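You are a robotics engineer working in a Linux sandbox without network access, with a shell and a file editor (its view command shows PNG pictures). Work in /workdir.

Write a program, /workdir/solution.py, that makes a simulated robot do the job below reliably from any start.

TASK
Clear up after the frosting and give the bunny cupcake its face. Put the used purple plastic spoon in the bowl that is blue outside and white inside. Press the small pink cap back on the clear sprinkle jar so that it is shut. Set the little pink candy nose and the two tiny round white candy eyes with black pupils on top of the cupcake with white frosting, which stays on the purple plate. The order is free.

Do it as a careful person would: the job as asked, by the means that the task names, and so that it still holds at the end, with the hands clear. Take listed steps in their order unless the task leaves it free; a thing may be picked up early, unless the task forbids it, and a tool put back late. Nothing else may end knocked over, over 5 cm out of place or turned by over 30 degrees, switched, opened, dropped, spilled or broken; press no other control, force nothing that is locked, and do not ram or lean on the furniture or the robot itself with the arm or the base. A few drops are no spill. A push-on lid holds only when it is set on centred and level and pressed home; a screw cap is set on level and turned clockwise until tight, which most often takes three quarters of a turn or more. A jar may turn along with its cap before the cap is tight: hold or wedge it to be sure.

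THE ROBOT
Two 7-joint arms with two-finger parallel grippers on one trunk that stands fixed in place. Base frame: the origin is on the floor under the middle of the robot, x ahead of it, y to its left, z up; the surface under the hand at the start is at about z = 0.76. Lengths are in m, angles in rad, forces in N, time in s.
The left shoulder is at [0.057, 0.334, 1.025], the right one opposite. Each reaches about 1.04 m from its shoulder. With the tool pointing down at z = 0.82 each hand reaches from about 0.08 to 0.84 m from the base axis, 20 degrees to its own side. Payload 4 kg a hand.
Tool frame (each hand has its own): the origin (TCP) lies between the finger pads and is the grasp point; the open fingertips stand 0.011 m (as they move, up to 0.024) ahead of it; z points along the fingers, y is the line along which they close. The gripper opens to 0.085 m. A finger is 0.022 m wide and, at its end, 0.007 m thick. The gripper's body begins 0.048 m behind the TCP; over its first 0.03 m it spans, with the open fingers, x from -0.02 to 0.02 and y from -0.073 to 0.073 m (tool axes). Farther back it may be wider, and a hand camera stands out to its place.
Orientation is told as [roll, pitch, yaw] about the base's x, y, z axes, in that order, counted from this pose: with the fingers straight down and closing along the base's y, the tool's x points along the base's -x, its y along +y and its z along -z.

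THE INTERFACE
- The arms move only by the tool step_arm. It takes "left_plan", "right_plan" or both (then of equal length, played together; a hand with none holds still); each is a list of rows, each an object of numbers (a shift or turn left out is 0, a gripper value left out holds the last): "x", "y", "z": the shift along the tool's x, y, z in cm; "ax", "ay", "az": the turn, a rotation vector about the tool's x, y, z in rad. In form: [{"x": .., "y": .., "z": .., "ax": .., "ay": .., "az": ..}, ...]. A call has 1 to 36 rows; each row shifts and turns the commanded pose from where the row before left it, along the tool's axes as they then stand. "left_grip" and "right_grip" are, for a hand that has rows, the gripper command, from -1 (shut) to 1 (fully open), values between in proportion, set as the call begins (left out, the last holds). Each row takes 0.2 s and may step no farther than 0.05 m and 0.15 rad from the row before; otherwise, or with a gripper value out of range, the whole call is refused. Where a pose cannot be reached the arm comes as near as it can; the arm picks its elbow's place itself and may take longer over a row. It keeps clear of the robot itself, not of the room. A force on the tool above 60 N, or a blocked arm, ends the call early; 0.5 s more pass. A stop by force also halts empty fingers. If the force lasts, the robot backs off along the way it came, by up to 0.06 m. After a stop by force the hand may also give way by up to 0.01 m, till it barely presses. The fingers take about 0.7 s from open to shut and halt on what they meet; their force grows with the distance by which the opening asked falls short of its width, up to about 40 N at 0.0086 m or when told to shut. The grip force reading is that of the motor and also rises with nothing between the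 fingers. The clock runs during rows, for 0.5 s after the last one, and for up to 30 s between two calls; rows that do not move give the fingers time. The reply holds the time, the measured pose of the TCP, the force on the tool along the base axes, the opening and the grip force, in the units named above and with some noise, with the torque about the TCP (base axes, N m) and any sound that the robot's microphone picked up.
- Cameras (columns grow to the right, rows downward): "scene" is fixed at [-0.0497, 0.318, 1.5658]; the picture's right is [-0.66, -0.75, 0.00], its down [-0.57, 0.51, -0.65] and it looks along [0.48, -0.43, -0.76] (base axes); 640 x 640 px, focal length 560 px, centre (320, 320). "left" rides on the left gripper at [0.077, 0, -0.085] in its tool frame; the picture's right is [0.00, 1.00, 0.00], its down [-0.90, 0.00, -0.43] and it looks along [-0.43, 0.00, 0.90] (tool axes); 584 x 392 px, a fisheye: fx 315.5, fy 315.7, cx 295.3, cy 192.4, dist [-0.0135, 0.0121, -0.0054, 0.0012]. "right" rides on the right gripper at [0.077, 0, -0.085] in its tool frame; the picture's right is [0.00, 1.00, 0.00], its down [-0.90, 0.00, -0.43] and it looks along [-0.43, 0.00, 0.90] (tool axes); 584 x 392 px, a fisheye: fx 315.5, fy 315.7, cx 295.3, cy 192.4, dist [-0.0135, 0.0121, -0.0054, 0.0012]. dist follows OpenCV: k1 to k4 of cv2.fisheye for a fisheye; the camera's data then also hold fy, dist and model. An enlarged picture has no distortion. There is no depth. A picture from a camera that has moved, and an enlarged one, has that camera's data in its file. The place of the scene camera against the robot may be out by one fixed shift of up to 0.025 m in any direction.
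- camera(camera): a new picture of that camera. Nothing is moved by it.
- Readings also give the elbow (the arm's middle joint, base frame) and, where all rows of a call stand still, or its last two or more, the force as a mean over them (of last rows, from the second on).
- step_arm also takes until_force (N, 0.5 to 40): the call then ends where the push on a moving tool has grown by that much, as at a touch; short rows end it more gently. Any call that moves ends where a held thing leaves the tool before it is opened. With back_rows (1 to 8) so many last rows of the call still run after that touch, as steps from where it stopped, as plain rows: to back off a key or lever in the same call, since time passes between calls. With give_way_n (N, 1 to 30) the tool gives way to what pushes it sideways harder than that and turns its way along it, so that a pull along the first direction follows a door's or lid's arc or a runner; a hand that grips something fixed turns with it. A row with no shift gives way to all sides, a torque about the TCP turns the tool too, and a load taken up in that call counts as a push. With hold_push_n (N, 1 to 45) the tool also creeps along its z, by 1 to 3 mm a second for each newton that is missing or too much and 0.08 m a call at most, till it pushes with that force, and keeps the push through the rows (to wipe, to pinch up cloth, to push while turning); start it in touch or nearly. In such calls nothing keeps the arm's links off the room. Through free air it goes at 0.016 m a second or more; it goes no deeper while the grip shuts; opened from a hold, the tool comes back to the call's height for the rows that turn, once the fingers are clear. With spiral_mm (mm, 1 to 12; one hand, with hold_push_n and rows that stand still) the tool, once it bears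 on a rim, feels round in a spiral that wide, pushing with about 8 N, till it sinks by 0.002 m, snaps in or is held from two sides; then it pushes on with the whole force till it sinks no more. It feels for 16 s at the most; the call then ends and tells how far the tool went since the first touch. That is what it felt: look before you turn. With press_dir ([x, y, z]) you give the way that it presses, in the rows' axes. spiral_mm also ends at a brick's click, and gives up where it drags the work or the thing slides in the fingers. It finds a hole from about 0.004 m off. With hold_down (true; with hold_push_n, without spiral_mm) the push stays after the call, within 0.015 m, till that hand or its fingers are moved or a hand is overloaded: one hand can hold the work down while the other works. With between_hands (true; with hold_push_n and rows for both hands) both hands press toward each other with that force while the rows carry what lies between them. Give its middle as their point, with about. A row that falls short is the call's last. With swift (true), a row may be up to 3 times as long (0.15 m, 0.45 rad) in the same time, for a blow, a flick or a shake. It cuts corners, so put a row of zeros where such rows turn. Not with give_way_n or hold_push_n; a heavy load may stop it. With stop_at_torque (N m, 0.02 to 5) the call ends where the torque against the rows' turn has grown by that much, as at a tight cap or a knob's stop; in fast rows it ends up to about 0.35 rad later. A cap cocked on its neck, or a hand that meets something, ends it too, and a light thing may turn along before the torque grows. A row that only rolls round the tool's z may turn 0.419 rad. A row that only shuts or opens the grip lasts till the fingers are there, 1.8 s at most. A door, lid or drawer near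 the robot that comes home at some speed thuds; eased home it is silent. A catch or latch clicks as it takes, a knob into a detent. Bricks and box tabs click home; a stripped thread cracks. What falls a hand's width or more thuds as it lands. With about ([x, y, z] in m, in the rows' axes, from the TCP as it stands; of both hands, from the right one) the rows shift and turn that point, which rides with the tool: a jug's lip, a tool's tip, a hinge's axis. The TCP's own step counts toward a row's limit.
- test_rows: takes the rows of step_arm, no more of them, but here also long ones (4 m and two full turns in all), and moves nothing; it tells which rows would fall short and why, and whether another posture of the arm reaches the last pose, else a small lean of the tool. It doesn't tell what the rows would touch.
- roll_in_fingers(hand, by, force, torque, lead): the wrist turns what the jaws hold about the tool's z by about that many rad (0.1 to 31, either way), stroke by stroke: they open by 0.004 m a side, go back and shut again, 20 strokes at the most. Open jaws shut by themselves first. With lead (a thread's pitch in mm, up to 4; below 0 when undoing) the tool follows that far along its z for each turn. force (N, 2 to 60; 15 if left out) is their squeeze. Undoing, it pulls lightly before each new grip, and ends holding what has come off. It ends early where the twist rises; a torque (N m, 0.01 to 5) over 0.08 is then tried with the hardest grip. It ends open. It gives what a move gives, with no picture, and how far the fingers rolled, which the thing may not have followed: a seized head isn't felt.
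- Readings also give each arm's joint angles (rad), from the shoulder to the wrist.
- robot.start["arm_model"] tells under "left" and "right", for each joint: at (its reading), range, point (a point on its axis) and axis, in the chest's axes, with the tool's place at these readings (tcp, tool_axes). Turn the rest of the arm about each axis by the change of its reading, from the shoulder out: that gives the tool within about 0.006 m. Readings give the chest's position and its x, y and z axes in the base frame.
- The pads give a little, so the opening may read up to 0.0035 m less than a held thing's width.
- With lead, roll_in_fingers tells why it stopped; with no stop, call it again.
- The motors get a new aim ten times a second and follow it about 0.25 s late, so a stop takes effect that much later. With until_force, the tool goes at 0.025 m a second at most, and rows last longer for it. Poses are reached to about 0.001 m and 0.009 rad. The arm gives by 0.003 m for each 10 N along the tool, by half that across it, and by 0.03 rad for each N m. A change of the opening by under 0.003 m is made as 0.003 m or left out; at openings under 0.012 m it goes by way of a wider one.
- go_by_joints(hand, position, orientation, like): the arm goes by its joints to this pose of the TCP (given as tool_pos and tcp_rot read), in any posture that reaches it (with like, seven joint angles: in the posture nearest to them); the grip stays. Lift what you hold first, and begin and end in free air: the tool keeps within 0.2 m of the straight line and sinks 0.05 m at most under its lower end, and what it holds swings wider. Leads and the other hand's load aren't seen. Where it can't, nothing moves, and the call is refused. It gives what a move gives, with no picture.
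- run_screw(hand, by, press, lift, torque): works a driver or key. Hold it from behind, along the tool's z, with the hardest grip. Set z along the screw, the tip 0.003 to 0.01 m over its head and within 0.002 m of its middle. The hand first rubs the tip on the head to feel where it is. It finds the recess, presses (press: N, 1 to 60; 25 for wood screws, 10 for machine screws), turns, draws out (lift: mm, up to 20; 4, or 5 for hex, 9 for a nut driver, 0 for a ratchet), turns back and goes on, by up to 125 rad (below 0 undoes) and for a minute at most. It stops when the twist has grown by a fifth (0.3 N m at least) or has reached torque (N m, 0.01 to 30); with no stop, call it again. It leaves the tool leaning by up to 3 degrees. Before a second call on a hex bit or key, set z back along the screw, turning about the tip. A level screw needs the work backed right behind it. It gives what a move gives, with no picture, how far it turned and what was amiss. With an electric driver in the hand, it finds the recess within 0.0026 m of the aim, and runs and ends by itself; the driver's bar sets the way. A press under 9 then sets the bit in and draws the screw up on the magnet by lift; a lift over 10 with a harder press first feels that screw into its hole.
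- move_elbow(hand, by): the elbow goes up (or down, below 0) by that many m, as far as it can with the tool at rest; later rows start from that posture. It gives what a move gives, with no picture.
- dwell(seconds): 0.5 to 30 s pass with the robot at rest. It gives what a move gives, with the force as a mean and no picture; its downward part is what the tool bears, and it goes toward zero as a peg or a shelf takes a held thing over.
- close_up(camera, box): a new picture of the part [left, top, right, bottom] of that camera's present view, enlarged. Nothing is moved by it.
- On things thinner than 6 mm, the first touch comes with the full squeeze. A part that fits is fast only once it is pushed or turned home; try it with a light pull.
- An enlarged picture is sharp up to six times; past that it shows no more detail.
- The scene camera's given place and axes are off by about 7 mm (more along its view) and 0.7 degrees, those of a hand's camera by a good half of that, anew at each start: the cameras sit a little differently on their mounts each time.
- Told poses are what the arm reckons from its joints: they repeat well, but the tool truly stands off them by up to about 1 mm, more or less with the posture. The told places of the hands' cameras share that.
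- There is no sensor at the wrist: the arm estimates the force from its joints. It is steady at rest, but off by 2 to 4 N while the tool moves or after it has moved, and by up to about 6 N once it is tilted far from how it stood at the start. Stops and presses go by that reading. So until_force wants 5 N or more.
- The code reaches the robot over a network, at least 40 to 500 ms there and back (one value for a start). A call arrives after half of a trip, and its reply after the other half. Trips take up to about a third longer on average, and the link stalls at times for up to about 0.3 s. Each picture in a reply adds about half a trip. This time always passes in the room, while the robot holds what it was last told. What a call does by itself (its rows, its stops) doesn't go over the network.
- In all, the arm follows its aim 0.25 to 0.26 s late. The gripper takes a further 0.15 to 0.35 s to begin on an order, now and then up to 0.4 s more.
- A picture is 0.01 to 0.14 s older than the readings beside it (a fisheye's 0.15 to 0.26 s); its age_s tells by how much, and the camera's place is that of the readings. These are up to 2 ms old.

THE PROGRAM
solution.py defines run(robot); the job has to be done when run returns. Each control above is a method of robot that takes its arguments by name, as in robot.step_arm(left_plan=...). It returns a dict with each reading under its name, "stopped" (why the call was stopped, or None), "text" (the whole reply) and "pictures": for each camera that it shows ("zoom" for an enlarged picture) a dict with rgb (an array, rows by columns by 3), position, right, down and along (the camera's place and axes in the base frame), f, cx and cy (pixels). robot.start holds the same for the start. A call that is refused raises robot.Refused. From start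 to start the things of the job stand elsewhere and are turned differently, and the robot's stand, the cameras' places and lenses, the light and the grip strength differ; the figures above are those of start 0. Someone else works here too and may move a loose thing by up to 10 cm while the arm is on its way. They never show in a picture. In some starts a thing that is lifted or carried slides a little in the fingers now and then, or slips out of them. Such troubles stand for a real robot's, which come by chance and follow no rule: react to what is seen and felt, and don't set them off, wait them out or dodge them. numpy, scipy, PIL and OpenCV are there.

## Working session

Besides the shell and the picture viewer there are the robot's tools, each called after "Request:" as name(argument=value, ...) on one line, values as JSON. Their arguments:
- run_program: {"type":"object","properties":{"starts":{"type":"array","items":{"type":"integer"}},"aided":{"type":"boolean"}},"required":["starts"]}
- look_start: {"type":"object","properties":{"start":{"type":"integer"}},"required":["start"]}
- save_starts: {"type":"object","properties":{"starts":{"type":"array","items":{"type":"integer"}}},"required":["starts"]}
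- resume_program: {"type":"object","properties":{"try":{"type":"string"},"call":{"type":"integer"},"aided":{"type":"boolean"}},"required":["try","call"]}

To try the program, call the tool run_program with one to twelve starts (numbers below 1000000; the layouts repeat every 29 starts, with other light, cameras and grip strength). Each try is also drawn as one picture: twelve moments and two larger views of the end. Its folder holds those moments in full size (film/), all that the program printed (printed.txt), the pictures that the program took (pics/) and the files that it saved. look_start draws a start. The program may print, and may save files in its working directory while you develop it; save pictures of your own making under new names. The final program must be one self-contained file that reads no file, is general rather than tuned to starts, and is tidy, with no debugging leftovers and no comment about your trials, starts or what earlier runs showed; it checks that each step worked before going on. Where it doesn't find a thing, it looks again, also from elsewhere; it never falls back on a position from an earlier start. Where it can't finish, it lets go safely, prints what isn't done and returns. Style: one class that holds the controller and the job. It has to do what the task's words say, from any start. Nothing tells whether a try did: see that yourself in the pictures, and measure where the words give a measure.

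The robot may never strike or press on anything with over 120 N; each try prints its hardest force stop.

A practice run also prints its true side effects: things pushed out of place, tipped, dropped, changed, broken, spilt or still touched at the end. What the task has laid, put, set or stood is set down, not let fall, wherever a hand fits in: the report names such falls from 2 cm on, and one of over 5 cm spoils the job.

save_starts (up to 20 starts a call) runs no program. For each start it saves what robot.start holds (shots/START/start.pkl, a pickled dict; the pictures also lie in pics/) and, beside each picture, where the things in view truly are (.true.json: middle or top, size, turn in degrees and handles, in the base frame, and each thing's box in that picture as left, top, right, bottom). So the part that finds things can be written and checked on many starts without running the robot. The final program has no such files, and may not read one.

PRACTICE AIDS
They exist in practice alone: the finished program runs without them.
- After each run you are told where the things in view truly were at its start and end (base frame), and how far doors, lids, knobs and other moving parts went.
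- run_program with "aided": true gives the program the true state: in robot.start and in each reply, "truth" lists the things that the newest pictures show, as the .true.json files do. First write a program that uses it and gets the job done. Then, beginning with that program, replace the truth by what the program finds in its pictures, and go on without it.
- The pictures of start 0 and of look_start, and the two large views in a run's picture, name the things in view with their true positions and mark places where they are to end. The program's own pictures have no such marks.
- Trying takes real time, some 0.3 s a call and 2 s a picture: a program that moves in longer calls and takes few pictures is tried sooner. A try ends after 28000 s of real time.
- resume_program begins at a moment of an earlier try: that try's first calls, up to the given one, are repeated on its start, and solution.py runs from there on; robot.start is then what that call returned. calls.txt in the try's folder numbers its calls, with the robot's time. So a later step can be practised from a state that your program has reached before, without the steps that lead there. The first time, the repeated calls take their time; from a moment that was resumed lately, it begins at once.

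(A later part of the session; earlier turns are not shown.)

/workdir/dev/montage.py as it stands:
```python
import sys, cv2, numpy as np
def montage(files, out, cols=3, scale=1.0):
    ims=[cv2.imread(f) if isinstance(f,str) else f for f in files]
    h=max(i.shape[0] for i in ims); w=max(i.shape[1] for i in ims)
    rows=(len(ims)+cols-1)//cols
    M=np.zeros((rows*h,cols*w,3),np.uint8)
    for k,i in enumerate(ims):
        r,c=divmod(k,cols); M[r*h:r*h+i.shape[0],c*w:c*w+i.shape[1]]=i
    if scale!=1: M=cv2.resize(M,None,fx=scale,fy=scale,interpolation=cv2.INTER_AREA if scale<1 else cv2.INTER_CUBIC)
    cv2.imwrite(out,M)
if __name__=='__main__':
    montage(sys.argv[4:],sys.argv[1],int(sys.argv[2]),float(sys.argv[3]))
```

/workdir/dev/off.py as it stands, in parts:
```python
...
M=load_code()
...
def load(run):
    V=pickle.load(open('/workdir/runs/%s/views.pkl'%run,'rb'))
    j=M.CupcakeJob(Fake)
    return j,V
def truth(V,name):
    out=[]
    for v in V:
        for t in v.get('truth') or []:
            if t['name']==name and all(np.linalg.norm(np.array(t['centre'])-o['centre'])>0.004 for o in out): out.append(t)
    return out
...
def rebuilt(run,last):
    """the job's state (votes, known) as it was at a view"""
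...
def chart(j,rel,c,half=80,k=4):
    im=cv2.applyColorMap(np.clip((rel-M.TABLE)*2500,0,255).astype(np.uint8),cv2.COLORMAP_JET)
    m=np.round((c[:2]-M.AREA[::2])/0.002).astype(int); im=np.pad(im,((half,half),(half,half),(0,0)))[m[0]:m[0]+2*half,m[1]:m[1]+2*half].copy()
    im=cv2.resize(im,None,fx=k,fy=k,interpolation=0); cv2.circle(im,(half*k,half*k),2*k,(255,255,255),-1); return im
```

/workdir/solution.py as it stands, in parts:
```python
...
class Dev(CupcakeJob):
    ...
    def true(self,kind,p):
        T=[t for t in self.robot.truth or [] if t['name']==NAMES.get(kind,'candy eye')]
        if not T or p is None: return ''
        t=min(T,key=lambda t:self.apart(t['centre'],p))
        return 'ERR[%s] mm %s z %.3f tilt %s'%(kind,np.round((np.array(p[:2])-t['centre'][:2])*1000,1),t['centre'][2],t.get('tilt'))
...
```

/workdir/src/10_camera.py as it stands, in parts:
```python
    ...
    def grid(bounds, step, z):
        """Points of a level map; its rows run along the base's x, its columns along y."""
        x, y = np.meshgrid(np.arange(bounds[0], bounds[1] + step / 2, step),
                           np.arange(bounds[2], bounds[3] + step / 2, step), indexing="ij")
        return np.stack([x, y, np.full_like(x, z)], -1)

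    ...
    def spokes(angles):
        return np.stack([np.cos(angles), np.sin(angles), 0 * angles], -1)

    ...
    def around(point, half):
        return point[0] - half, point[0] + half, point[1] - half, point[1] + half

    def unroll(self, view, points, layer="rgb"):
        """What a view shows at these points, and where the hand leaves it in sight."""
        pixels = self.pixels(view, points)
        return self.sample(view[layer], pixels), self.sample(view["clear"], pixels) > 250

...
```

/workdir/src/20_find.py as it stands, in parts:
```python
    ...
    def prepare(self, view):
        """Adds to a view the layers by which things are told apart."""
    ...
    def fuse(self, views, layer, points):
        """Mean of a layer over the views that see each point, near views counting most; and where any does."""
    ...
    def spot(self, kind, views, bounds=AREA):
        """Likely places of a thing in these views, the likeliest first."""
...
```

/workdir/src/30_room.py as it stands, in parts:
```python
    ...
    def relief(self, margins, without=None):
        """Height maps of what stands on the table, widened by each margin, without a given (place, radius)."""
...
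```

```bash
cd /workdir; awk '/> stow_spoon/{f=1} f' runs/041_start22/log.txt | cut -c1-330 | head -60; cat runs/040_start24/calls.txt | awk '{printf "%s:%s:%s  ", $1,$2,substr($4,1,5)} END{print ""}' | cut -c1-4000
```

```text
> stow_spoon
  > find bowl
    > peer right bowl [0.3230 -0.3071 0.8280] 0.0000
      #133 l t266.0 n27 [0.3595 0.4798 1.0396] F [0.5, 0.1, 1.4] w 0.0851 g0.0
      #134 r t269.4 n13 [0.2922 -0.3062 0.9503] F [0.4, -0.8, 0.6] w 0.0851 g0.1
      #135 VIEW 47
    > measure right bowl [0.3230 -0.3071 0.8280]
    < measure [0.3235 -0.3060 0.8280] ERR[bowl] mm [-0.5 -0. ] z 0.794 tilt 0 cpu0.0
  #136 VIEW 48
  < amount 0.0000 cpu0.0
  > find spoon right
    > peer right spoon [0.3385 -0.4902 0.7650] 0.0000
      #137 r t273.6 n12 [0.2994 -0.4902 0.9665] F [0.8, -0.4, -0.8] w 0.0851 g0.1
      #138 VIEW 49
    > measure right spoon [0.3385 -0.4902 0.7650]
    < measure [0.3380 -0.4899 0.7650] ERR[spoon] mm [-0.   0.1] z 0.766 tilt 0 cpu0.0
  > draw_spoon_out right [0.3380 -0.4899 0.7650]
  > pick right spoon [0.3380 -0.4899 0.7650]
    < best_pose [0.3382 -0.4892 0.7837 2.8315 0.0000] cpu0.1
    #139 r t277.1 n10 [0.3379 -0.4885 0.8539] F [0.3, -1.3, 1.2] w 0.0600 g0.0
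    > measure right spoon [0.3380 -0.4899 0.7650]
      #140 VIEW 50
    < measure [0.3364 -0.4895 0.7650] ERR[spoon] mm [-1.6  0.5] z 0.766 tilt 0 cpu0.1
    > grasp right spoon [0.3366 -0.4889 0.7837 2.8315 0.0000] 0.0030
      #141 r t279.6 n7 [0.3365 -0.4897 0.8018] F [1.0, -1.7, 1.7] w 0.0281 g0.1
      #142 r t281.6 n6 [0.3367 -0.4884 0.7903] F [-1.0, -2.4, 0.9] w 0.0281 g0.0
      #143 r t284.0 n20 [0.3368 -0.4885 0.7836] F [-0.9, -2.1, 1.9] w 0.0281 g0.1 stopped in row 9 (right hand): the force on the tool changed by as much as was asked; the commanded pose now l
      #144 r t284.9 n1 [0.3368 -0.4884 0.7848] F [-1.6, -2.2, 1.2] w 0.0281 g0.0
      #145 r t286.8 n4 [0.3369 -0.4884 0.7847] F [-1.5, -2.2, 1.2] w 0.0147 g20.1
    #146 r t288.7 n6 [0.3366 -0.4888 0.7989] F [1.4, -1.7, 1.4] w 0.0147 g21.2
    > check_load
  > bring_over right bowl 0.0750
    < best_pose [0.3398 -0.3119 0.8231 2.7342 0.5200] cpu0.1
    #147 r t292.4 n15 [0.3390 -0.3567 0.9030] F [1.9, -1.4, -0.1] w 0.0147 g21.2 right hand out of reach, approached as far as the arm can: row 9 (row 9: joint 4 at its end (1 is at the shoul
    !! RuntimeError a pose is out of reach
  !! RuntimeError a pose is out of reach
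> recover
  > put_back [0.3369 -0.4884 0.7847 2.8380 -0.0030]
    #148 r t295.9 n12 [0.3380 -0.4887 0.8411] F [0.5, -2.2, 0.9] w 0.0147 g20.1
    #149 r t299.4 n14 [0.3366 -0.4878 0.7908] F [0.7, -2.2, 1.0] w 0.0147 g21.4
    #150 r t301.9 n7 [0.3367 -0.4882 0.7847] F [-0.4, -1.7, 2.9] w 0.0147 g21.3 stopped in row 7 (right hand): the force on the tool changed by as much as was asked; the commanded pose now l
    > lose
    > let_go right 0.0280 0.0200
      #151 r t303.8 n4 [0.3368 -0.4882 0.7847] F [-0.2, -1.7, 1.3] w 0.0281 g0.0
      #152 r t305.7 n6 [0.3365 -0.4878 0.8046] F [0.3, -1.5, 0.4] w 0.0281 g0.1
  > let_go right 0.0361 0.1004
    #153 r t307.6 n4 [0.3365 -0.4878 0.8046] F [0.2, -1.6, 0.4] w 0.0361 g0.1
    #154 r t311.1 n14 [0.3371 -0.4881 0.9051] F [1.7, -2.0, 0.8] w 0.0361 g0.1
> stow_spoon
  > find bowl
    > peer right bowl [0.3235 -0.3060 0.8280] 1.2000
      #155 r t315.1 n16 [0.3053 -0.3292 0.9500] F [-0.4, -1.8, 0.9] w 0.0851 g0.1
      #156 VIEW 51
    > measure right bowl [0.3235 -0.3060 0.8280]
    < measure [0.3232 -0.3068 0.8280] ERR[bowl] mm [-0.8 -0.8] z 0.794 tilt 0 cpu0.0
  #157 VIEW 52
  < amount 0.0000 cpu0.0
  > find spoon right
    > peer right spoon [0.3362 -0.4892 0.7650] 1.2000
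      #158 r t320.0 n16 [0.2976 -0.4771 0.9198] F [0.7, -2.3, 0.0] w 0.0851 g0.1
1:1.0:step_  2:8.9:step_  3:10.9:step_  4:11.0:camer  5:11.3:camer  6:14.0:step_  7:14.1:camer  8:14.4:camer  9:18.6:step_  10:18.8:camer  11:19.1:camer  12:23.3:step_  13:23.4:camer  14:23.7:camer  15:26.6:step_  16:26.7:camer  17:27.0:camer  18:32.8:step_  19:32.9:close  20:33.3:close  21:43.3:step_  22:45.8:step_  23:46.0:camer  24:46.3:close  25:47.2:close  26:51.2:step_  27:51.3:camer  28:51.6:close  29:54.4:step_  30:56.8:step_  31:57.0:close  32:58.7:step_  33:60.4:step_  34:63.3:step_  35:64.1:step_  36:66.2:step_  37:68.0:step_  38:68.2:close  39:74.7:step_  40:76.1:step_  41:76.3:close  42:78.5:step_  43:80.8:step_  44:82.6:step_  45:86.1:step_  46:87.3:step_  47:89.2:step_  48:89.3:close  49:91.9:step_  50:94.2:step_  51:96.0:step_  52:100.5:step_  53:102.6:step_  54:104.4:step_  55:104.5:close  56:106.8:step_  57:110.7:step_  58:112.1:step_  59:113.5:step_  60:115.0:step_  61:116.4:step_  62:117.9:step_  63:119.3:step_  64:121.3:step_  65:125.1:step_  66:125.2:camer  67:125.6:close  68:125.9:camer  69:129.6:step_  70:129.7:camer  71:130.1:close  72:132.8:step_  73:135.1:step_  74:135.2:close  75:137.1:step_  76:138.5:step_  77:141.0:step_  78:142.6:step_  79:145.3:step_  80:146.9:step_  81:148.4:step_  82:151.4:step_  83:155.4:step_  84:155.5:camer  85:155.8:close  86:156.2:camer  87:163.6:step_  88:163.8:close  89:167.2:step_  90:167.4:close  91:171.7:step_  92:171.8:close  93:176.1:step_  94:176.2:close  95:179.7:step_  96:179.9:close  97:184.2:step_  98:184.3:camer  99:184.6:close  100:189.6:step_  101:194.6:step_  102:194.7:camer  103:195.0:close  104:199.2:step_  105:199.3:camer  106:199.7:close  107:204.7:step_  108:209.2:step_  109:209.3:camer  110:209.7:close  111:213.8:step_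  112:214.0:camer  113:214.3:close  114:219.5:step_  115:219.6:camer  116:219.9:close  117:225.1:step_  118:225.3:camer  119:225.6:close  120:230.3:step_  121:232.0:step_  122:232.1:close  123:234.0:step_  124:235.4:step_  125:238.2:step_  126:240.5:step_  127:243.2:step_  128:245.8:step_  129:247.7:step_  130:249.9:step_  131:253.3:step_  132:253.4:camer  133:253.8:close  134:254.1:camer  135:259.3:step_  136:259.4:close  137:263.0:step_  138:263.1:close  139:267.5:step_  140:267.6:close  141:271.9:step_  142:272.1:close  143:274.6:step_  144:274.7:camer  145:275.0:close  146:279.8:step_  147:281.4:step_  148:283.1:step_  149:284.5:step_  150:286.0:step_  151:288.6:step_  152:290.6:step_  153:293.3:step_  154:296.7:step_  155:296.8:camer  156:299.1:step_  157:300.7:step_  158:302.6:step_  159:304.9:step_  160:305.0:camer  161:305.4:close  162:305.7:camer  163:309.6:step_  164:309.7:camer  165:310.1:close  166:313.0:step_  167:313.1:close  168:315.0:step_  169:316.4:step_  170:317.9:step_  171:319.3:step_  172:322.2:step_  173:324.0:step_  174:326.7:step_  175:326.8:close  176:330.9:step_  177:332.7:step_  178:332.9:camer  179:335.1:step_  180:336.9:step_  181:338.8:step_  182:340.9:step_  183:341.0:camer  184:341.4:close  185:341.7:camer  186:346.6:step_  187:346.7:camer  188:347.1:close  189:350.1:step_  190:350.2:close  191:352.1:step_  192:353.5:step_  193:356.5:step_  194:358.1:step_  195:360.8:step_  196:360.9:close  197:366.6:step_  198:368.5:step_  199:368.6:camer  200:370.8:step_  201:372.5:step_  202:374.3:step_  203:376.4:step_  204:376.6:camer  205:376.9:close  206:377.3:camer  207:383.8:step_  208:388.1:step_  209:388.3:camer  210:388.6:camer  211:392.0:step_  212:392.1:camer  213:395.4:step_  214:395.6:camer  215:397.8:step_  216:399.6:step_  217:401.1:step_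  218:403.8:step_  219:404.6:step_  220:406.5:step_  221:408.3:step_  222:413.8:step_  223:415.4:step_  224:415.6:camer  225:419.2:step_  226:422.6:step_  227:424.4:step_  228:427.5:step_  229:429.1:step_  230:431.1:step_  231:431.2:camer  232:431.6:camer  233:433.5:step_  234:443.6:go_by  235:451.0:step_  236:456.4:step_  
```

View /workdir/runs/040_start24/film.png

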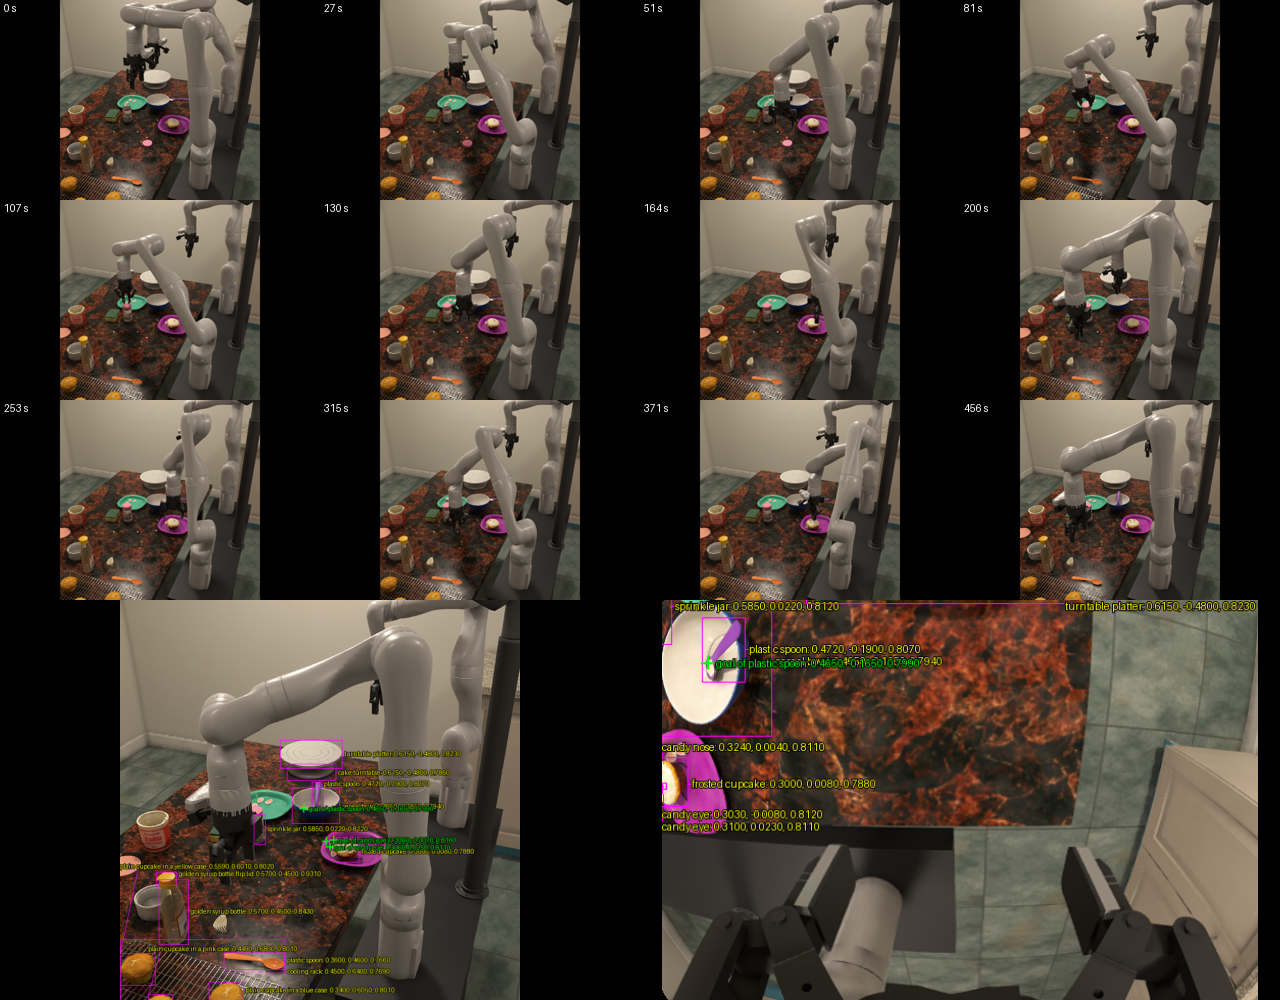

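```bash
cd /workdir; grep "out of reach" runs/041_start22/log.txt | head -2 | cut -c1-400; ls shots | head -40 | tr '\n' ' '; python3 - <<'E'
import pickle,glob
s=pickle.load(open(sorted(glob.glob('/workdir/shots/*/start.pkl'))[0],'rb'))
for j in s['arm_model']['right']['joints'] if 'joints' in s['arm_model']['right'] else s['arm_model']['right'].items(): print(j)
print({k:v for k,v in s['arm_model']['right'].items() if k!='joints'})
E
cat dev/x_res.py; cat dev/sv.py
```

```text
    #147 r t292.4 n15 [0.3390 -0.3567 0.9030] F [1.9, -1.4, -0.1] w 0.0147 g21.2 right hand out of reach, approached as far as the arm can: row 9 (row 9: joint 4 at its end (1 is at the shoul
    !! RuntimeError a pose is out of reach
0 1 10 11 12 13 14 15 16 17 18 2 3 4 5 6 7 8 9 ('at', [0.22445, 0.3557, -0.45623, 1.24477, 0.15394, 1.57446, 2.48779])
('range', [[-3.05433, 3.05433], [-2.19911, 2.19911], [-3.05433, 3.05433], [0.03491, 2.53073], [-3.05433, 3.05433], [-2.04204, 2.04204], [-3.05433, 3.05433]])
('point', [[0.06, -0.33, -0.1284], [0.0612, -0.3352, 0.0], [0.1341, -0.3251, 0.1972], [0.2017, -0.3038, 0.3954], [0.3631, -0.1719, 0.3972], [0.447, -0.1072, 0.3976], [0.447, -0.1071, 0.2302]])
('axis', [[0.0, 0.0, 1.0], [-0.2225, 0.9749, 0.0], [-0.3396, -0.0775, -0.9374], [-0.6024, 0.7833, 0.1534], [-0.7931, -0.6091, -0.004], [-0.6091, 0.7931, 0.0], [-0.0003, -0.0003, 1.0]])
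('slides', [False, False, False, False, False, False, False])
('tcp', [0.447, -0.107, 0.0881])
('tool_axes', [[-1.0, -0.0011, -0.0003], [-0.0011, 1.0, 0.0003], [0.0003, 0.0003, -1.0]])
{'at': [0.22445, 0.3557, -0.45623, 1.24477, 0.15394, 1.57446, 2.48779], 'range': [[-3.05433, 3.05433], [-2.19911, 2.19911], [-3.05433, 3.05433], [0.03491, 2.53073], [-3.05433, 3.05433], [-2.04204, 2.04204], [-3.05433, 3.05433]], 'point': [[0.06, -0.33, -0.1284], [0.0612, -0.3352, 0.0], [0.1341, -0.3251, 0.1972], [0.2017, -0.3038, 0.3954], [0.3631, -0.1719, 0.3972], [0.447, -0.1072, 0.3976], [0.447, -0.1071, 0.2302]], 'axis': [[0.0, 0.0, 1.0], [-0.2225, 0.9749, 0.0], [-0.3396, -0.0775, -0.9374], [-0.6024, 0.7833, 0.1534], [-0.7931, -0.6091, -0.004], [-0.6091, 0.7931, 0.0], [-0.0003, -0.0003, 1.0]], 'slides': [False, False, False, False, False, False, False], 'tcp': [0.447, -0.107, 0.0881], 'tool_axes': [[-1.0, -0.0011, -0.0003], [-0.0011, 1.0, 0.0003], [0.0003, 0.0003, -1.0]]}

def MAIN(job):
    job.survey(); job.finished|={'cap','spoon'}; job.known['nose'].insert(0,np.array([0.6014,-0.1595,0.785])); job.run()
import sys,pickle,cv2,numpy as np
sys.path.insert(0,'/workdir/dev')
from montage import montage
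# sv.py cols size run:idx,idx run:idx ...
cols=int(sys.argv[1]); size=int(sys.argv[2]); ims=[]
for a in sys.argv[3:]:
    run,idx=a.split(':'); V=pickle.load(open('/workdir/runs/%s/views.pkl'%run,'rb'))['views']
    for i in eval('['+idx+']'):
        im=V[i]['rgb'][...,::-1].copy(); im=cv2.resize(im,None,fx=size/im.shape[1],fy=size/im.shape[1],interpolation=cv2.INTER_AREA)
        cv2.putText(im,'%s:%d'%(run.replace('start',''),i),(3,14),0,0.45,(0,255,255),1); ims.append(im)
montage(ims,'/workdir/tmp/m1.png',cols,1)
```

```bash
cd /workdir; cat > dev/peek.py <<'E'
import numpy as np, cv2
def run(robot):
    s=robot.start
    print({k:s.get(k) for k in ('time_s','left_tool_pos','left_tcp_rot','left_width','left_force','left_grasp_force','stopped')})
    seen={}
    for cam in ('left','scene'):
        r=robot.camera(camera=cam)
        cv2.imwrite('peek_%s.png'%cam,r['pictures'][cam]['rgb'][...,::-1])
        for t in r.get('truth') or []:
            if any(w in t['name'] for w in ('whisker','plate','nose','frosted','ear')) and t['centre'][0]<0.55: seen[(t['name'],tuple(t['centre']))]=t
    for k,t in seen.items(): print(k,t.get('tilt'),t.get('turn',t.get('yaw')))
E
cp dev/peek.py solution.py
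```

```text
(no output)
```

Request:
resume_program(try="040_start24", call=145, aided=true)

```text
start 24: the program ran to its end; ended at 276 s after 2 calls; force stops 0; side effects: none; picture: runs/042_start24/film.png
truly, at the start (base frame, m): plastic spoon middle [0.375, -0.317, 0.766], turned 27.0 degrees; cereal bowl middle [0.465, -0.165, 0.794], turned 90.0 degrees; sprinkle jar middle [0.584, 0.025, 0.812], turned -141.0 degrees; candy nose middle [0.404, 0.143, 0.762], turned 173.0 degrees; frosted cupcake middle [0.302, 0.004, 0.789]; candy eye middle [0.477, 0.11, 0.762], turned -71.0 degrees; plastic plate middle [0.645, -0.155, 0.77], turned 86.0 degrees; sugar bunny ear middle [0.648, -0.193, 0.765], turned -100.0 degrees; sugar bunny ear middle [0.68, -0.19, 0.765], turned 100.0 degrees; sugar bunny ear middle [0.685, -0.15, 0.765], turned 82.0 degrees; sugar bunny ear middle [0.678, -0.113, 0.765], turned 130.0 degrees; golden syrup bottle flip lid middle [0.57, 0.45, 0.931], turned to -0.0 degrees (shut 0.0, open 150.0); sugar bunny ear middle [0.342, -0.054, 0.765], turned 114.0 degrees; sugar bunny ear middle [0.354, -0.027, 0.765], turned 98.0 degrees; turntable platter middle [0.615, -0.48, 0.823], turned to 0.0 degrees (shut 0.0, open 360.0); jar cap middle [0.38, 0.19, 0.765], turned 90.0 degrees
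truly, at the end (base frame, m): plastic spoon middle [0.375, -0.317, 0.766], turned 27.0 degrees; cereal bowl middle [0.465, -0.165, 0.794], turned 90.0 degrees; sprinkle jar middle [0.585, 0.022, 0.812], turned -141.0 degrees; candy nose middle [0.383, 0.064, 0.763], turned -18.0 degrees; frosted cupcake middle [0.302, 0.004, 0.789]; candy eye middle [0.477, 0.11, 0.762], turned -71.0 degrees; plastic plate middle [0.3, -0.015, 0.77], turned 93.0 degrees; sugar bunny ear middle [0.354, -0.027, 0.765], turned 98.0 degrees; sugar bunny ear middle [0.342, -0.054, 0.765], turned 114.0 degrees; liquorice whisker middle [0.278, -0.058, 0.764], turned 150.0 degrees; jar cap middle [0.585, 0.022, 0.861], turned 101.0 degrees; turntable platter middle [0.615, -0.48, 0.823], turned to 0.0 degrees (shut 0.0, open 360.0); cake turntable middle [0.615, -0.48, 0.786], turned 90.0 degrees; sponge middle [0.685, 0.03, 0.776]; plastic plate middle [0.645, -0.155, 0.77], turned 86.0 degrees; sugar bunny ear middle [0.678, -0.113, 0.765], turned 130.0 degrees
truly, parts that move: golden syrup bottle flip lid turns from 0 (shut) to 150 (open) degrees: -0 at the start, -0 to -0 on the way, -0 at the end; turntable platter turns from 0 (shut) to 360 (open) degrees: 0 at the start, 0 to 0 on the way, 0 at the end
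{'time_s': 275.0, 'left_tool_pos': [0.3439, 0.0488, 0.9206], 'left_tcp_rot': [0.005, 0.002, -2.824], 'left_width': 0.0201, 'left_force': [0.1, -2.5, -0.2], 'left_grasp_force': 0.1, 'stopped': None}
('candy nose', (0.383, 0.064, 0.763)) 180 -18.0
('frosted cupcake', (0.302, 0.004, 0.789)) None None
('plastic plate', (0.3, -0.015, 0.77)) 0 93.0
('sugar bunny ear', (0.354, -0.027, 0.765)) 0 98.0
('sugar bunny ear', (0.342, -0.054, 0.765)) 0 114.0
('liquorice whisker', (0.266, -0.033, 0.764)) 0 120.0
('liquorice whisker', (0.245, -0.009, 0.764)) 0 90.0
('liquorice whisker', (0.278, -0.058, 0.764)) 0 150.0
```

Request:
resume_program(try="040_start24", call=149, aided=true)

```text
start 24: the program ran to its end; ended at 285 s after 2 calls; force stops 0; side effects: ear was pushed out of place; whisker was pushed out of place; whisker was pushed out of place; whisker was pushed out of place; purple plate was pushed out of place; purple plate is still touched; picture: runs/043_start24/film.png
truly, at the start (base frame, m): plastic spoon middle [0.375, -0.317, 0.766], turned 27.0 degrees; cereal bowl middle [0.465, -0.165, 0.794], turned 90.0 degrees; sprinkle jar middle [0.584, 0.025, 0.812], turned -141.0 degrees; candy nose middle [0.404, 0.143, 0.762], turned 173.0 degrees; frosted cupcake middle [0.302, 0.004, 0.789]; candy eye middle [0.477, 0.11, 0.762], turned -71.0 degrees; plastic plate middle [0.645, -0.155, 0.77], turned 86.0 degrees; sugar bunny ear middle [0.648, -0.193, 0.765], turned -100.0 degrees; sugar bunny ear middle [0.68, -0.19, 0.765], turned 100.0 degrees; sugar bunny ear middle [0.685, -0.15, 0.765], turned 82.0 degrees; sugar bunny ear middle [0.678, -0.113, 0.765], turned 130.0 degrees; golden syrup bottle flip lid middle [0.57,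 0.45, 0.931], turned to -0.0 degrees (shut 0.0, open 150.0); sugar bunny ear middle [0.342, -0.054, 0.765], turned 114.0 degrees; sugar bunny ear middle [0.354, -0.027, 0.765], turned 98.0 degrees; turntable platter middle [0.615, -0.48, 0.823], turned to 0.0 degrees (shut 0.0, open 360.0); jar cap middle [0.38, 0.19, 0.765], turned 90.0 degrees
truly, at the end (base frame, m): plastic spoon middle [0.375, -0.317, 0.766], turned 27.0 degrees; cereal bowl middle [0.465, -0.165, 0.794], turned 90.0 degrees; sprinkle jar middle [0.585, 0.022, 0.812], turned -141.0 degrees; candy nose middle [0.383, 0.064, 0.763], turned -18.0 degrees; frosted cupcake middle [0.33, 0.035, 0.8]; candy eye middle [0.604, 0.158, 0.762], turned -17.0 degrees; candy eye middle [0.477, 0.11, 0.762], turned -71.0 degrees; sugar bunny ear middle [0.351, 0.021, 0.769], turned 104.0 degrees; sugar bunny ear middle [0.357, -0.008, 0.774], turned 71.0 degrees; liquorice whisker middle [0.341, -0.003, 0.779], turned -135.0 degrees; plastic plate middle [0.305, -0.011, 0.802], turned 95.0 degrees; jar cap middle [0.585, 0.022, 0.861], turned 101.0 degrees; sponge middle [0.685, 0.03, 0.776]; turntable platter middle [0.615, -0.48, 0.823], turned to 0.0 degrees (shut 0.0, open 360.0); plastic plate middle [0.645, -0.155, 0.77], turned 86.0 degrees; sugar bunny ear middle [0.678, -0.113, 0.765], turned 130.0 degrees
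truly, parts that move: golden syrup bottle flip lid turns from 0 (shut) to 150 (open) degrees: -0 at the start, -0 to -0 on the way, -0 at the end; turntable platter turns from 0 (shut) to 360 (open) degrees: 0 at the start, 0 to 0 on the way, 0 at the end
{'time_s': 284.5, 'left_tool_pos': [0.383, 0.0631, 0.7905], 'left_tcp_rot': [-0.003, 0.0, 2.152], 'left_width': 0.0229, 'left_force': [1.9, -1.5, 2.7], 'left_grasp_force': 0.0, 'stopped': None}
('candy nose', (0.383, 0.064, 0.763)) 180 -18.0
('frosted cupcake', (0.33, 0.035, 0.8)) None None
('sugar bunny ear', (0.351, 0.021, 0.769)) 23 104.0
('sugar bunny ear', (0.357, -0.008, 0.774)) 27 71.0
('liquorice whisker', (0.34, -0.003, 0.779)) 27 -135.0
('plastic plate', (0.305, -0.011, 0.802)) 27 95.0
('liquorice whisker', (0.341, -0.003, 0.779)) 27 -135.0
```

Request:
resume_program(try="040_start24", call=153, aided=true)

```text
start 24: the program ran to its end; ended at 294 s after 2 calls; force stops 0; side effects: whisker was pushed out of place; whisker was pushed out of place; whisker was pushed out of place; nose is still touched; picture: runs/044_start24/film.png
truly, at the start (base frame, m): plastic spoon middle [0.375, -0.317, 0.766], turned 27.0 degrees; cereal bowl middle [0.465, -0.165, 0.794], turned 90.0 degrees; sprinkle jar middle [0.584, 0.025, 0.812], turned -141.0 degrees; candy nose middle [0.404, 0.143, 0.762], turned 173.0 degrees; frosted cupcake middle [0.302, 0.004, 0.789]; candy eye middle [0.477, 0.11, 0.762], turned -71.0 degrees; plastic plate middle [0.645, -0.155, 0.77], turned 86.0 degrees; sugar bunny ear middle [0.648, -0.193, 0.765], turned -100.0 degrees; sugar bunny ear middle [0.68, -0.19, 0.765], turned 100.0 degrees; sugar bunny ear middle [0.685, -0.15, 0.765], turned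 82.0 degrees; sugar bunny ear middle [0.678, -0.113, 0.765], turned 130.0 degrees; golden syrup bottle flip lid middle [0.57, 0.45, 0.931], turned to -0.0 degrees (shut 0.0, open 150.0); sugar bunny ear middle [0.342, -0.054, 0.765], turned 114.0 degrees; sugar bunny ear middle [0.354, -0.027, 0.765], turned 98.0 degrees; turntable platter middle [0.615, -0.48, 0.823], turned to 0.0 degrees (shut 0.0, open 360.0); jar cap middle [0.38, 0.19, 0.765], turned 90.0 degrees
truly, at the end (base frame, m): plastic spoon middle [0.375, -0.317, 0.766], turned 27.0 degrees; cereal bowl middle [0.465, -0.165, 0.794], turned 90.0 degrees; sprinkle jar middle [0.585, 0.022, 0.812], turned -141.0 degrees; candy nose middle [0.383, 0.064, 0.795], turned -19.0 degrees; frosted cupcake middle [0.301, 0.008, 0.789]; candy eye middle [0.604, 0.158, 0.762], turned -17.0 degrees; candy eye middle [0.477, 0.11, 0.762], turned -71.0 degrees; liquorice whisker middle [0.321, 0.031, 0.764], turned -40.0 degrees; sugar bunny ear middle [0.336, 0.011, 0.765], turned 99.0 degrees; sugar bunny ear middle [0.346, -0.024, 0.765], turned 95.0 degrees; liquorice whisker middle [0.32, -0.017, 0.764], turned -113.0 degrees; plastic plate middle [0.289, -0.025, 0.77], turned 94.0 degrees; jar cap middle [0.585, 0.022, 0.861], turned 101.0 degrees; sponge middle [0.685, 0.03, 0.776]; turntable platter middle [0.615, -0.48, 0.823], turned to 0.0 degrees (shut 0.0, open 360.0); plastic plate middle [0.645, -0.155, 0.77], turned 86.0 degrees
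truly, parts that move: golden syrup bottle flip lid turns from 0 (shut) to 150 (open) degrees: -0 at the start, -0 to -0 on the way, -0 at the end; turntable platter turns from 0 (shut) to 360 (open) degrees: 0 at the start, 0 to 0 on the way, 0 at the end
{'time_s': 293.3, 'left_tool_pos': [0.3822, 0.0627, 0.8163], 'left_tcp_rot': [-0.002, -0.002, 2.152], 'left_width': 0.0112, 'left_force': [1.5, -0.9, -0.7], 'left_grasp_force': 18.8, 'stopped': None}
('candy nose', (0.383, 0.064, 0.795)) 180 -19.0
('frosted cupcake', (0.301, 0.008, 0.789)) None None
('liquorice whisker', (0.321, 0.031, 0.764)) 0 -40.0
('sugar bunny ear', (0.336, 0.011, 0.765)) 0 99.0
('sugar bunny ear', (0.346, -0.024, 0.765)) 0 95.0
('liquorice whisker', (0.32, -0.017, 0.764)) 0 -113.0
('plastic plate', (0.289, -0.025, 0.77)) 0 94.0
```

View /workdir/runs/042_start24/peek_left.png

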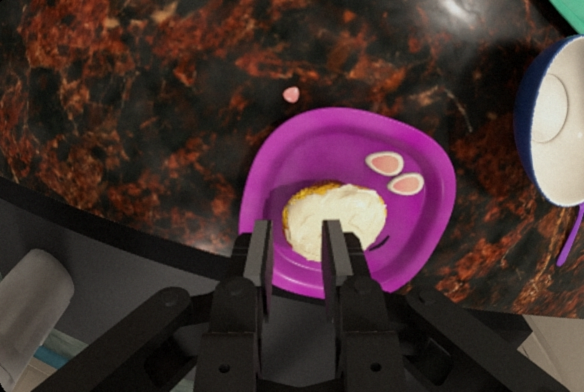

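```bash
cd /workdir; cp dev/final_v1.py solution.py; cat dev/off.py; ls -la runs/041_start24 runs/039_start2913 runs/036* | head -40; python3 - <<'E'
import json,glob
for f in sorted(glob.glob('/workdir/shots/0/pics/*.true.json')):
    d=json.load(open(f))
    for t in (d if isinstance(d,list) else d.get('things',d.get('truth'))):
        if 'plate' in t['name'] or 'whisker' in t['name'] or 'ear' in t['name'] or 'frosted' in t['name']: print(t)
    break
E
```

```text
import sys,pickle,glob,time,importlib.util,numpy as np,cv2
sys.path.insert(0,'/workdir/dev')
from montage import montage
def load_code():
    src=''.join(open(f).read() for f in sorted(glob.glob('/workdir/src/[0-8]*.py')))
    src=src.replace('        while score.max() > 0.5','        self.fit=[round(float(score.max()),2)]\n        while score.max() > 0.5')
    open('/workdir/tmp/job.py','w').write(src)
    spec=importlib.util.spec_from_file_location('job','/workdir/tmp/job.py'); m=importlib.util.module_from_spec(spec); spec.loader.exec_module(m); return m
M=load_code()
class Fake: 
    start=pickle.load(open('/workdir/shots/0/start.pkl','rb'))
RUNS=['005_start29','005_start3','005_start12']+['011_start%d'%i for i in (31,4,34,35,7,11,42,44)]
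def load(run):
    V=pickle.load(open('/workdir/runs/%s/views.pkl'%run,'rb'))
    j=M.CupcakeJob(Fake)
    return j,V
def truth(V,name):
    out=[]
    for v in V:
        for t in v.get('truth') or []:
            if t['name']==name and all(np.linalg.norm(np.array(t['centre'])-o['centre'])>0.004 for o in out): out.append(t)
    return out
def ready(run):
    j,V=load(run); j.mount=pickle.load(open('/workdir/tmp/cal.pkl','rb'))[run]
    S=[v for v in V if v['tag']=='survey' or (run.startswith('005') and 'dist' in v and v['hand']!='scene')]
    for v in S:
        v['clear']=j.clear_mask(v)
        if hasattr(j,'prepare'): j.prepare(v)
    j.views=S
    return j,S,V
def job_of(run):
    D=pickle.load(open('/workdir/runs/%s/views.pkl'%run,'rb')); j=M.CupcakeJob(Fake)
    j.mount=D['mount']; j.middle=D['middle']; j.known=D['known']; j.votes=D['votes']
    return j,D['views']
def near(v,name,p):
    T=[t for t in v['truth'] or [] if t['name']==name]
    return min(T,key=lambda t:np.hypot(t['centre'][0]-p[0],t['centre'][1]-p[1])) if T else None
def draw(j,v,im,pts,col=(0,255,0)):
    for p in j.pixels(v,np.asarray(pts).reshape(-1,3)): cv2.circle(im,(int(p[0]*16),int(p[1]*16)),14,col,-1,cv2.LINE_AA,4)

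def strip(v): return {k:x for k,x in v.items() if not(isinstance(x,np.ndarray) and x.ndim==2 and x.shape[0]>10)}
def dataset(name):
    """calibrated job + views; the first ten (or tagged) are the survey"""
    import os
    f='/workdir/tmp/ds_%s.pkl'%name
    j=M.CupcakeJob(Fake)
    if not os.path.exists(f):
        D=pickle.load(open('/workdir/runs/%s/views.pkl'%name,'rb'))
        if isinstance(D,dict) and 'gain' in D: j.mount,j.gain,V=D['mount'],D['gain'],D['views']; S=list(range(10))
        else:
            V=D['views'] if isinstance(D,dict) else [v for v in D if v['hand']!='scene']
            S=list(range(10)) if isinstance(D,dict) else [i for i,v in enumerate(V) if v['tag']=='survey' or (name.startswith('005') and 'dist' in v)]
            for v in V: v['position']=v['tool'][0]+j.axes(v)@j.lens[v['hand']]['from_tcp']
            j.calibrate([j.prepare(V[i]) for i in S])
        pickle.dump((j.mount,j.gain,[strip(v) for v in V],S),open(f,'wb'))
    j.mount,j.gain,V,S=pickle.load(open(f,'rb'))
    return j,[V[i] for i in S],V
ALL=RUNS+['013_start%d'%s for s in (1,29,4,13)]

def rebuilt(run,last):
    """the job's state (votes, known) as it was at a view"""
    D=pickle.load(open('/workdir/runs/%s/views.pkl'%run,'rb')); j=M.CupcakeJob(Fake); j.mount,j.gain,j.middle=D['mount'],D['gain'],D['middle']
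    V=D['views']; j.votes=np.zeros_like(D['votes'])
    S=[i for i,v in enumerate(V[:last+1]) if v['tag'].endswith('survey') and 'dist' in v][-10:]
    P=[j.prepare(dict(V[i])) for i in S]
    for v in P: j.carve(v)
    j.known={k:j.spot(k,P) if k in ('bowl','jar','cupcake','bottle') else [] for k in M.SIZE}
    for i in range(S[-1],last+1):
        if V[i]['tag'].endswith('peer'): j.carve(j.prepare(dict(V[i])))
    return j,V
def chart(j,rel,c,half=80,k=4):
    im=cv2.applyColorMap(np.clip((rel-M.TABLE)*2500,0,255).astype(np.uint8),cv2.COLORMAP_JET)
    m=np.round((c[:2]-M.AREA[::2])/0.002).astype(int); im=np.pad(im,((half,half),(half,half),(0,0)))[m[0]:m[0]+2*half,m[1]:m[1]+2*half].copy()
    im=cv2.resize(im,None,fx=k,fy=k,interpolation=0); cv2.circle(im,(half*k,half*k),2*k,(255,255,255),-1); return im
runs/036_start12:
total 1408
drwxr-xr-x   2 agent agent    4096 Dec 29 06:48 .
drwxr-xr-x 167 agent agent    4096 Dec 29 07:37 ..
-rw-r--r--   1 agent agent    4096 Jan  1  1970 calls.txt
-rw-r--r--   1 agent agent 1309267 Jan  1  1970 film.png
-rw-r--r--   1 agent agent   25361 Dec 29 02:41 log.txt
-rw-r--r--   1 agent agent      95 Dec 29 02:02 printed.txt
-rw-r--r--   1 agent agent   82889 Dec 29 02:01 solution.py

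runs/036_start18:
total 1520
drwxr-xr-x   2 agent agent    4096 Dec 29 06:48 .
drwxr-xr-x 167 agent agent    4096 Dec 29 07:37 ..
-rw-r--r--   1 agent agent    3185 Jan  1  1970 calls.txt
-rw-r--r--   1 agent agent 1428655 Jan  1  1970 film.png
-rw-r--r--   1 agent agent   21164 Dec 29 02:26 log.txt
-rw-r--r--   1 agent agent      95 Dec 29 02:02 printed.txt
-rw-r--r--   1 agent agent   82889 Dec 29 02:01 solution.py

runs/036_start2:
total 1444
drwxr-xr-x   2 agent agent    4096 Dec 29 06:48 .
drwxr-xr-x 167 agent agent    4096 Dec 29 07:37 ..
-rw-r--r--   1 agent agent    3823 Jan  1  1970 calls.txt
-rw-r--r--   1 agent agent 1349862 Jan  1  1970 film.png
-rw-r--r--   1 agent agent   23907 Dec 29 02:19 log.txt
-rw-r--r--   1 agent agent      96 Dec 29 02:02 printed.txt
-rw-r--r--   1 agent agent   82889 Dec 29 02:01 solution.py

runs/036_start6:
total 1448
drwxr-xr-x   2 agent agent    4096 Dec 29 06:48 .
drwxr-xr-x 167 agent agent    4096 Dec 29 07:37 ..
-rw-r--r--   1 agent agent    3339 Jan  1  1970 calls.txt
-rw-r--r--   1 agent agent 1352204 Jan  1  1970 film.png
-rw-r--r--   1 agent agent   21699 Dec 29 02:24 log.txt
-rw-r--r--   1 agent agent      96 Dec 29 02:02 printed.txt
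-rw-r--r--   1 agent agent   82889 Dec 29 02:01 solution.py

{'name': 'frosted cupcake', 'centre': [0.355, 0.019, 0.789], 'corners': [[0.325, 0.042, 0.796], [0.341, -0.014, 0.796], [0.388, -0.006, 0.792], [0.368, 0.055, 0.795]], 'top_z': 0.811, 'box': [68, 3, 134, 74]}
{'name': 'sugar bunny ear', 'centre': [0.395, -0.039, 0.765], 'size': [0.035, 0.022, 0.004], 'yaw': 114.0, 'tilt': 0, 'foot_top_z': [0.763, 0.767], 'box': [72, 63, 90, 84]}
{'name': 'sugar bunny ear', 'centre': [0.407, -0.012, 0.765], 'size': [0.035, 0.022, 0.004], 'yaw': 98.0, 'tilt': 0, 'foot_top_z': [0.763, 0.767], 'box': [85, 69, 107, 88]}
{'name': 'liquorice whisker', 'centre': [0.331, -0.043, 0.764], 'size': [0.025, 0.005, 0.003], 'yaw': 150.0, 'tilt': 0, 'foot_top_z': [0.763, 0.766], 'box': [72, 22, 81, 39]}
{'name': 'plastic plate', 'centre': [0.353, 0.0, 0.77], 'size': [0.184, 0.184, 0.019], 'yaw': 93.0, 'tilt': 0, 'foot_top_z': [0.76, 0.779], 'box': [29, -45, 173, 117]}
{'name': 'liquorice whisker', 'centre': [0.319, -0.018, 0.764], 'size': [0.025, 0.005, 0.003], 'yaw': 120.0, 'tilt': 0, 'foot_top_z': [0.763, 0.766]}
{'name': 'liquorice whisker', 'centre': [0.298, 0.006, 0.764], 'size': [0.019, 0.007, 0.003], 'yaw': 90.0, 'tilt': 0, 'foot_top_z': [0.763, 0.766], 'box': [97, -3, 109, 5]}
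```

```bash
cd /workdir; ls -la runs/*/views.pkl | awk '{print $5, $9}' | tail -60 | tr '\n' ';'; ls -la runs/041_start24; ls tmp | head -80 | tr '\n' ' '; df -h /workdir | tail -1; nproc
```

```text
8278854 runs/004_start29/views.pkl;8279601 runs/004_start3/views.pkl;6900052 runs/005_start12/views.pkl;6899560 runs/005_start29/views.pkl;6899788 runs/005_start3/views.pkl;3688194 runs/006_start12/views.pkl;31243674 runs/007_start29/views.pkl;27424723 runs/008_start29/views.pkl;36039410 runs/009_start29/views.pkl;14418126 runs/010_start1/views.pkl;14419256 runs/010_start10/views.pkl;14420865 runs/010_start37/views.pkl;14419590 runs/010_start8/views.pkl;8952065 runs/011_start11/views.pkl;8952164 runs/011_start31/views.pkl;8952137 runs/011_start34/views.pkl;8951967 runs/011_start35/views.pkl;8951756 runs/011_start4/views.pkl;8952374 runs/011_start42/views.pkl;8952519 runs/011_start44/views.pkl;8952323 runs/011_start7/views.pkl;546 runs/014_start29/views.pkl;546 runs/014_start5/views.pkl;546 runs/014_start6/views.pkl;34524853 runs/016_start36/views.pkl;34524304 runs/016_start4/views.pkl;34524648 runs/016_start40/views.pkl;34524011 runs/016_start41/views.pkl;34523278 runs/016_start45/views.pkl;34523846 runs/016_start46/views.pkl;39300380 runs/019_start30/views.pkl;38274714 runs/020_start13/views.pkl;29038498 runs/023_start39/views.pkl;545 runs/027_start11/views.pkl;26680022 runs/033_start145012/views.pkl;26679319 runs/034_start58001/views.pkl;66873055 runs/041_start22/views.pkl;58938219 runs/041_start24/views.pkl;total 58944
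drwxr-xr-x   4 agent agent     4096 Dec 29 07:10 .
drwxr-xr-x 167 agent agent     4096 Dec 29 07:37 ..
-rw-r--r--   1 agent agent     3091 Jan  1  1970 calls.txt
drwxr-xr-x   2 agent agent     4096 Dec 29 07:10 film
-rw-r--r--   1 agent agent  1278873 Jan  1  1970 film.png
-rw-r--r--   1 agent agent    20964 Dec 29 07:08 log.txt
drwxr-xr-x   2 agent agent     4096 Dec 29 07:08 pics
-rw-r--r--   1 agent agent        0 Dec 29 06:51 printed.txt
-rw-r--r--   1 agent agent    83030 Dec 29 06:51 solution.py
-rw-r--r--   1 agent agent 58938219 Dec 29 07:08 views.pkl
30_room.new cal.pkl ds_005_start12.pkl ds_005_start29.pkl ds_005_start3.pkl ds_011_start11.pkl ds_011_start31.pkl ds_011_start34.pkl ds_011_start35.pkl ds_011_start4.pkl ds_011_start42.pkl ds_011_start44.pkl ds_011_start7.pkl ds_016_start36.pkl ds_016_start4.pkl ds_016_start40.pkl ds_016_start41.pkl ds_016_start45.pkl ds_016_start46.pkl job.py m1.png m2.png m3.png /dev/vda        252G  2.7G   79G   4% /
2
```

```bash
cd /workdir/dev; cat > t_plate.py <<'E'
from off import *
ims=[]
for run in ('041_start24','041_start22'):
    j,V=rebuilt(run,22)
    P=[j.prepare(dict(V[i])) for i in range(10)]
    t=[t for t in truth(V,'plastic plate') if t['centre'][0]<0.55][0]; c=np.array(t['centre']); print(t)
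    print('spot',j.spot('plate',P),j.spot('mint',P),[x['centre'] for x in truth(V,'plastic plate')])
    for z in (0.019,):
        pts=j.grid(j.around(c,0.125),0.0005,M.TABLE+z)
        val,seen=j.fuse(P,'plate',pts)
        ims.append(cv2.cvtColor((val*255).astype(np.uint8),cv2.COLOR_GRAY2BGR))
        ang=np.radians(np.arange(0,360,7.5)+t['yaw']); rr=np.arange(0.07,0.124,0.0005)
        ring=c[None,None]*[1,1,0]+(M.TABLE+z)*M.UP+rr[None,:,None]*j.spokes(ang)[:,None]
        val,seen=j.fuse(P,'plate',ring); R=0.07+val.sum(1)*0.0005
        print(np.round(R.reshape(4,12)*1000,1))
    v=[v for v in V if v['tag'].endswith('read_face') and 'dist' in v][0]; v=j.prepare(dict(v))
    pts=j.grid(j.around(c,0.125),0.0005,M.TABLE+0.003)
    ims.append(np.ascontiguousarray(j.unroll(v,pts)[0][...,::-1]))
    ims.append(cv2.resize(chart(j,j.relief([0.0005])[0],c,62,4),(501,501)))
montage(ims,'/workdir/tmp/m1.png',3,1)
E
python3 t_plate.py
```

```text
{'name': 'plastic plate', 'centre': [0.3, -0.015, 0.77], 'size': [0.184, 0.184, 0.019], 'yaw': 93.0, 'tilt': 0, 'foot_top_z': [0.76, 0.779]}
spot [array([ 0.29888015, -0.01464516,  0.776     ])] [array([ 0.64727851, -0.15472236,  0.77600002])] [[0.645, -0.155, 0.77], [0.3, -0.015, 0.77]]
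[[ 93.2  93.5  95.4  97.5  99.2 100.6 101.9 101.6  99.7  98.1  96.5  96.1]
 [ 94.9  95.7  97.   98.8 100.8 102.9 102.9 102.7 101.   99.7  97.8  95.8]
 [ 95.2  95.5  97.4  99.2 101.2 101.5  94.5  95.2  99.1  93.8  93.2  95.4]
 [ 94.7  96.1  97.8  99.4 100.9 102.3 102.8 101.  100.   98.1  96.1  94.5]]
{'name': 'plastic plate', 'centre': [0.3, -0.091, 0.77], 'size': [0.184, 0.184, 0.019], 'yaw': 93.0, 'tilt': 0, 'foot_top_z': [0.76, 0.779]}
spot [array([ 0.29873008, -0.09014441,  0.77599998])] [array([ 0.64690402, -0.23104646,  0.776     ])] [[0.3, -0.091, 0.77], [0.645, -0.231, 0.77]]
[[ 93.8  93.1  93.5  95.8  96.1  98.6 101.5 101.3  99.   98.4  97.   95. ]
 [ 95.   95.   96.1  98.3  99.9 102.  102.  100.2  99.3  97.2  95.4  95. ]
 [ 93.7  94.   96.9  98.8 100.1  92.9  89.4  96.3  96.9  94.7  92.3  93.1]
 [ 94.7  95.7  97.1  99.1 100.8 102.1 102.3 102.  100.4  98.5  96.3  93.8]]
```

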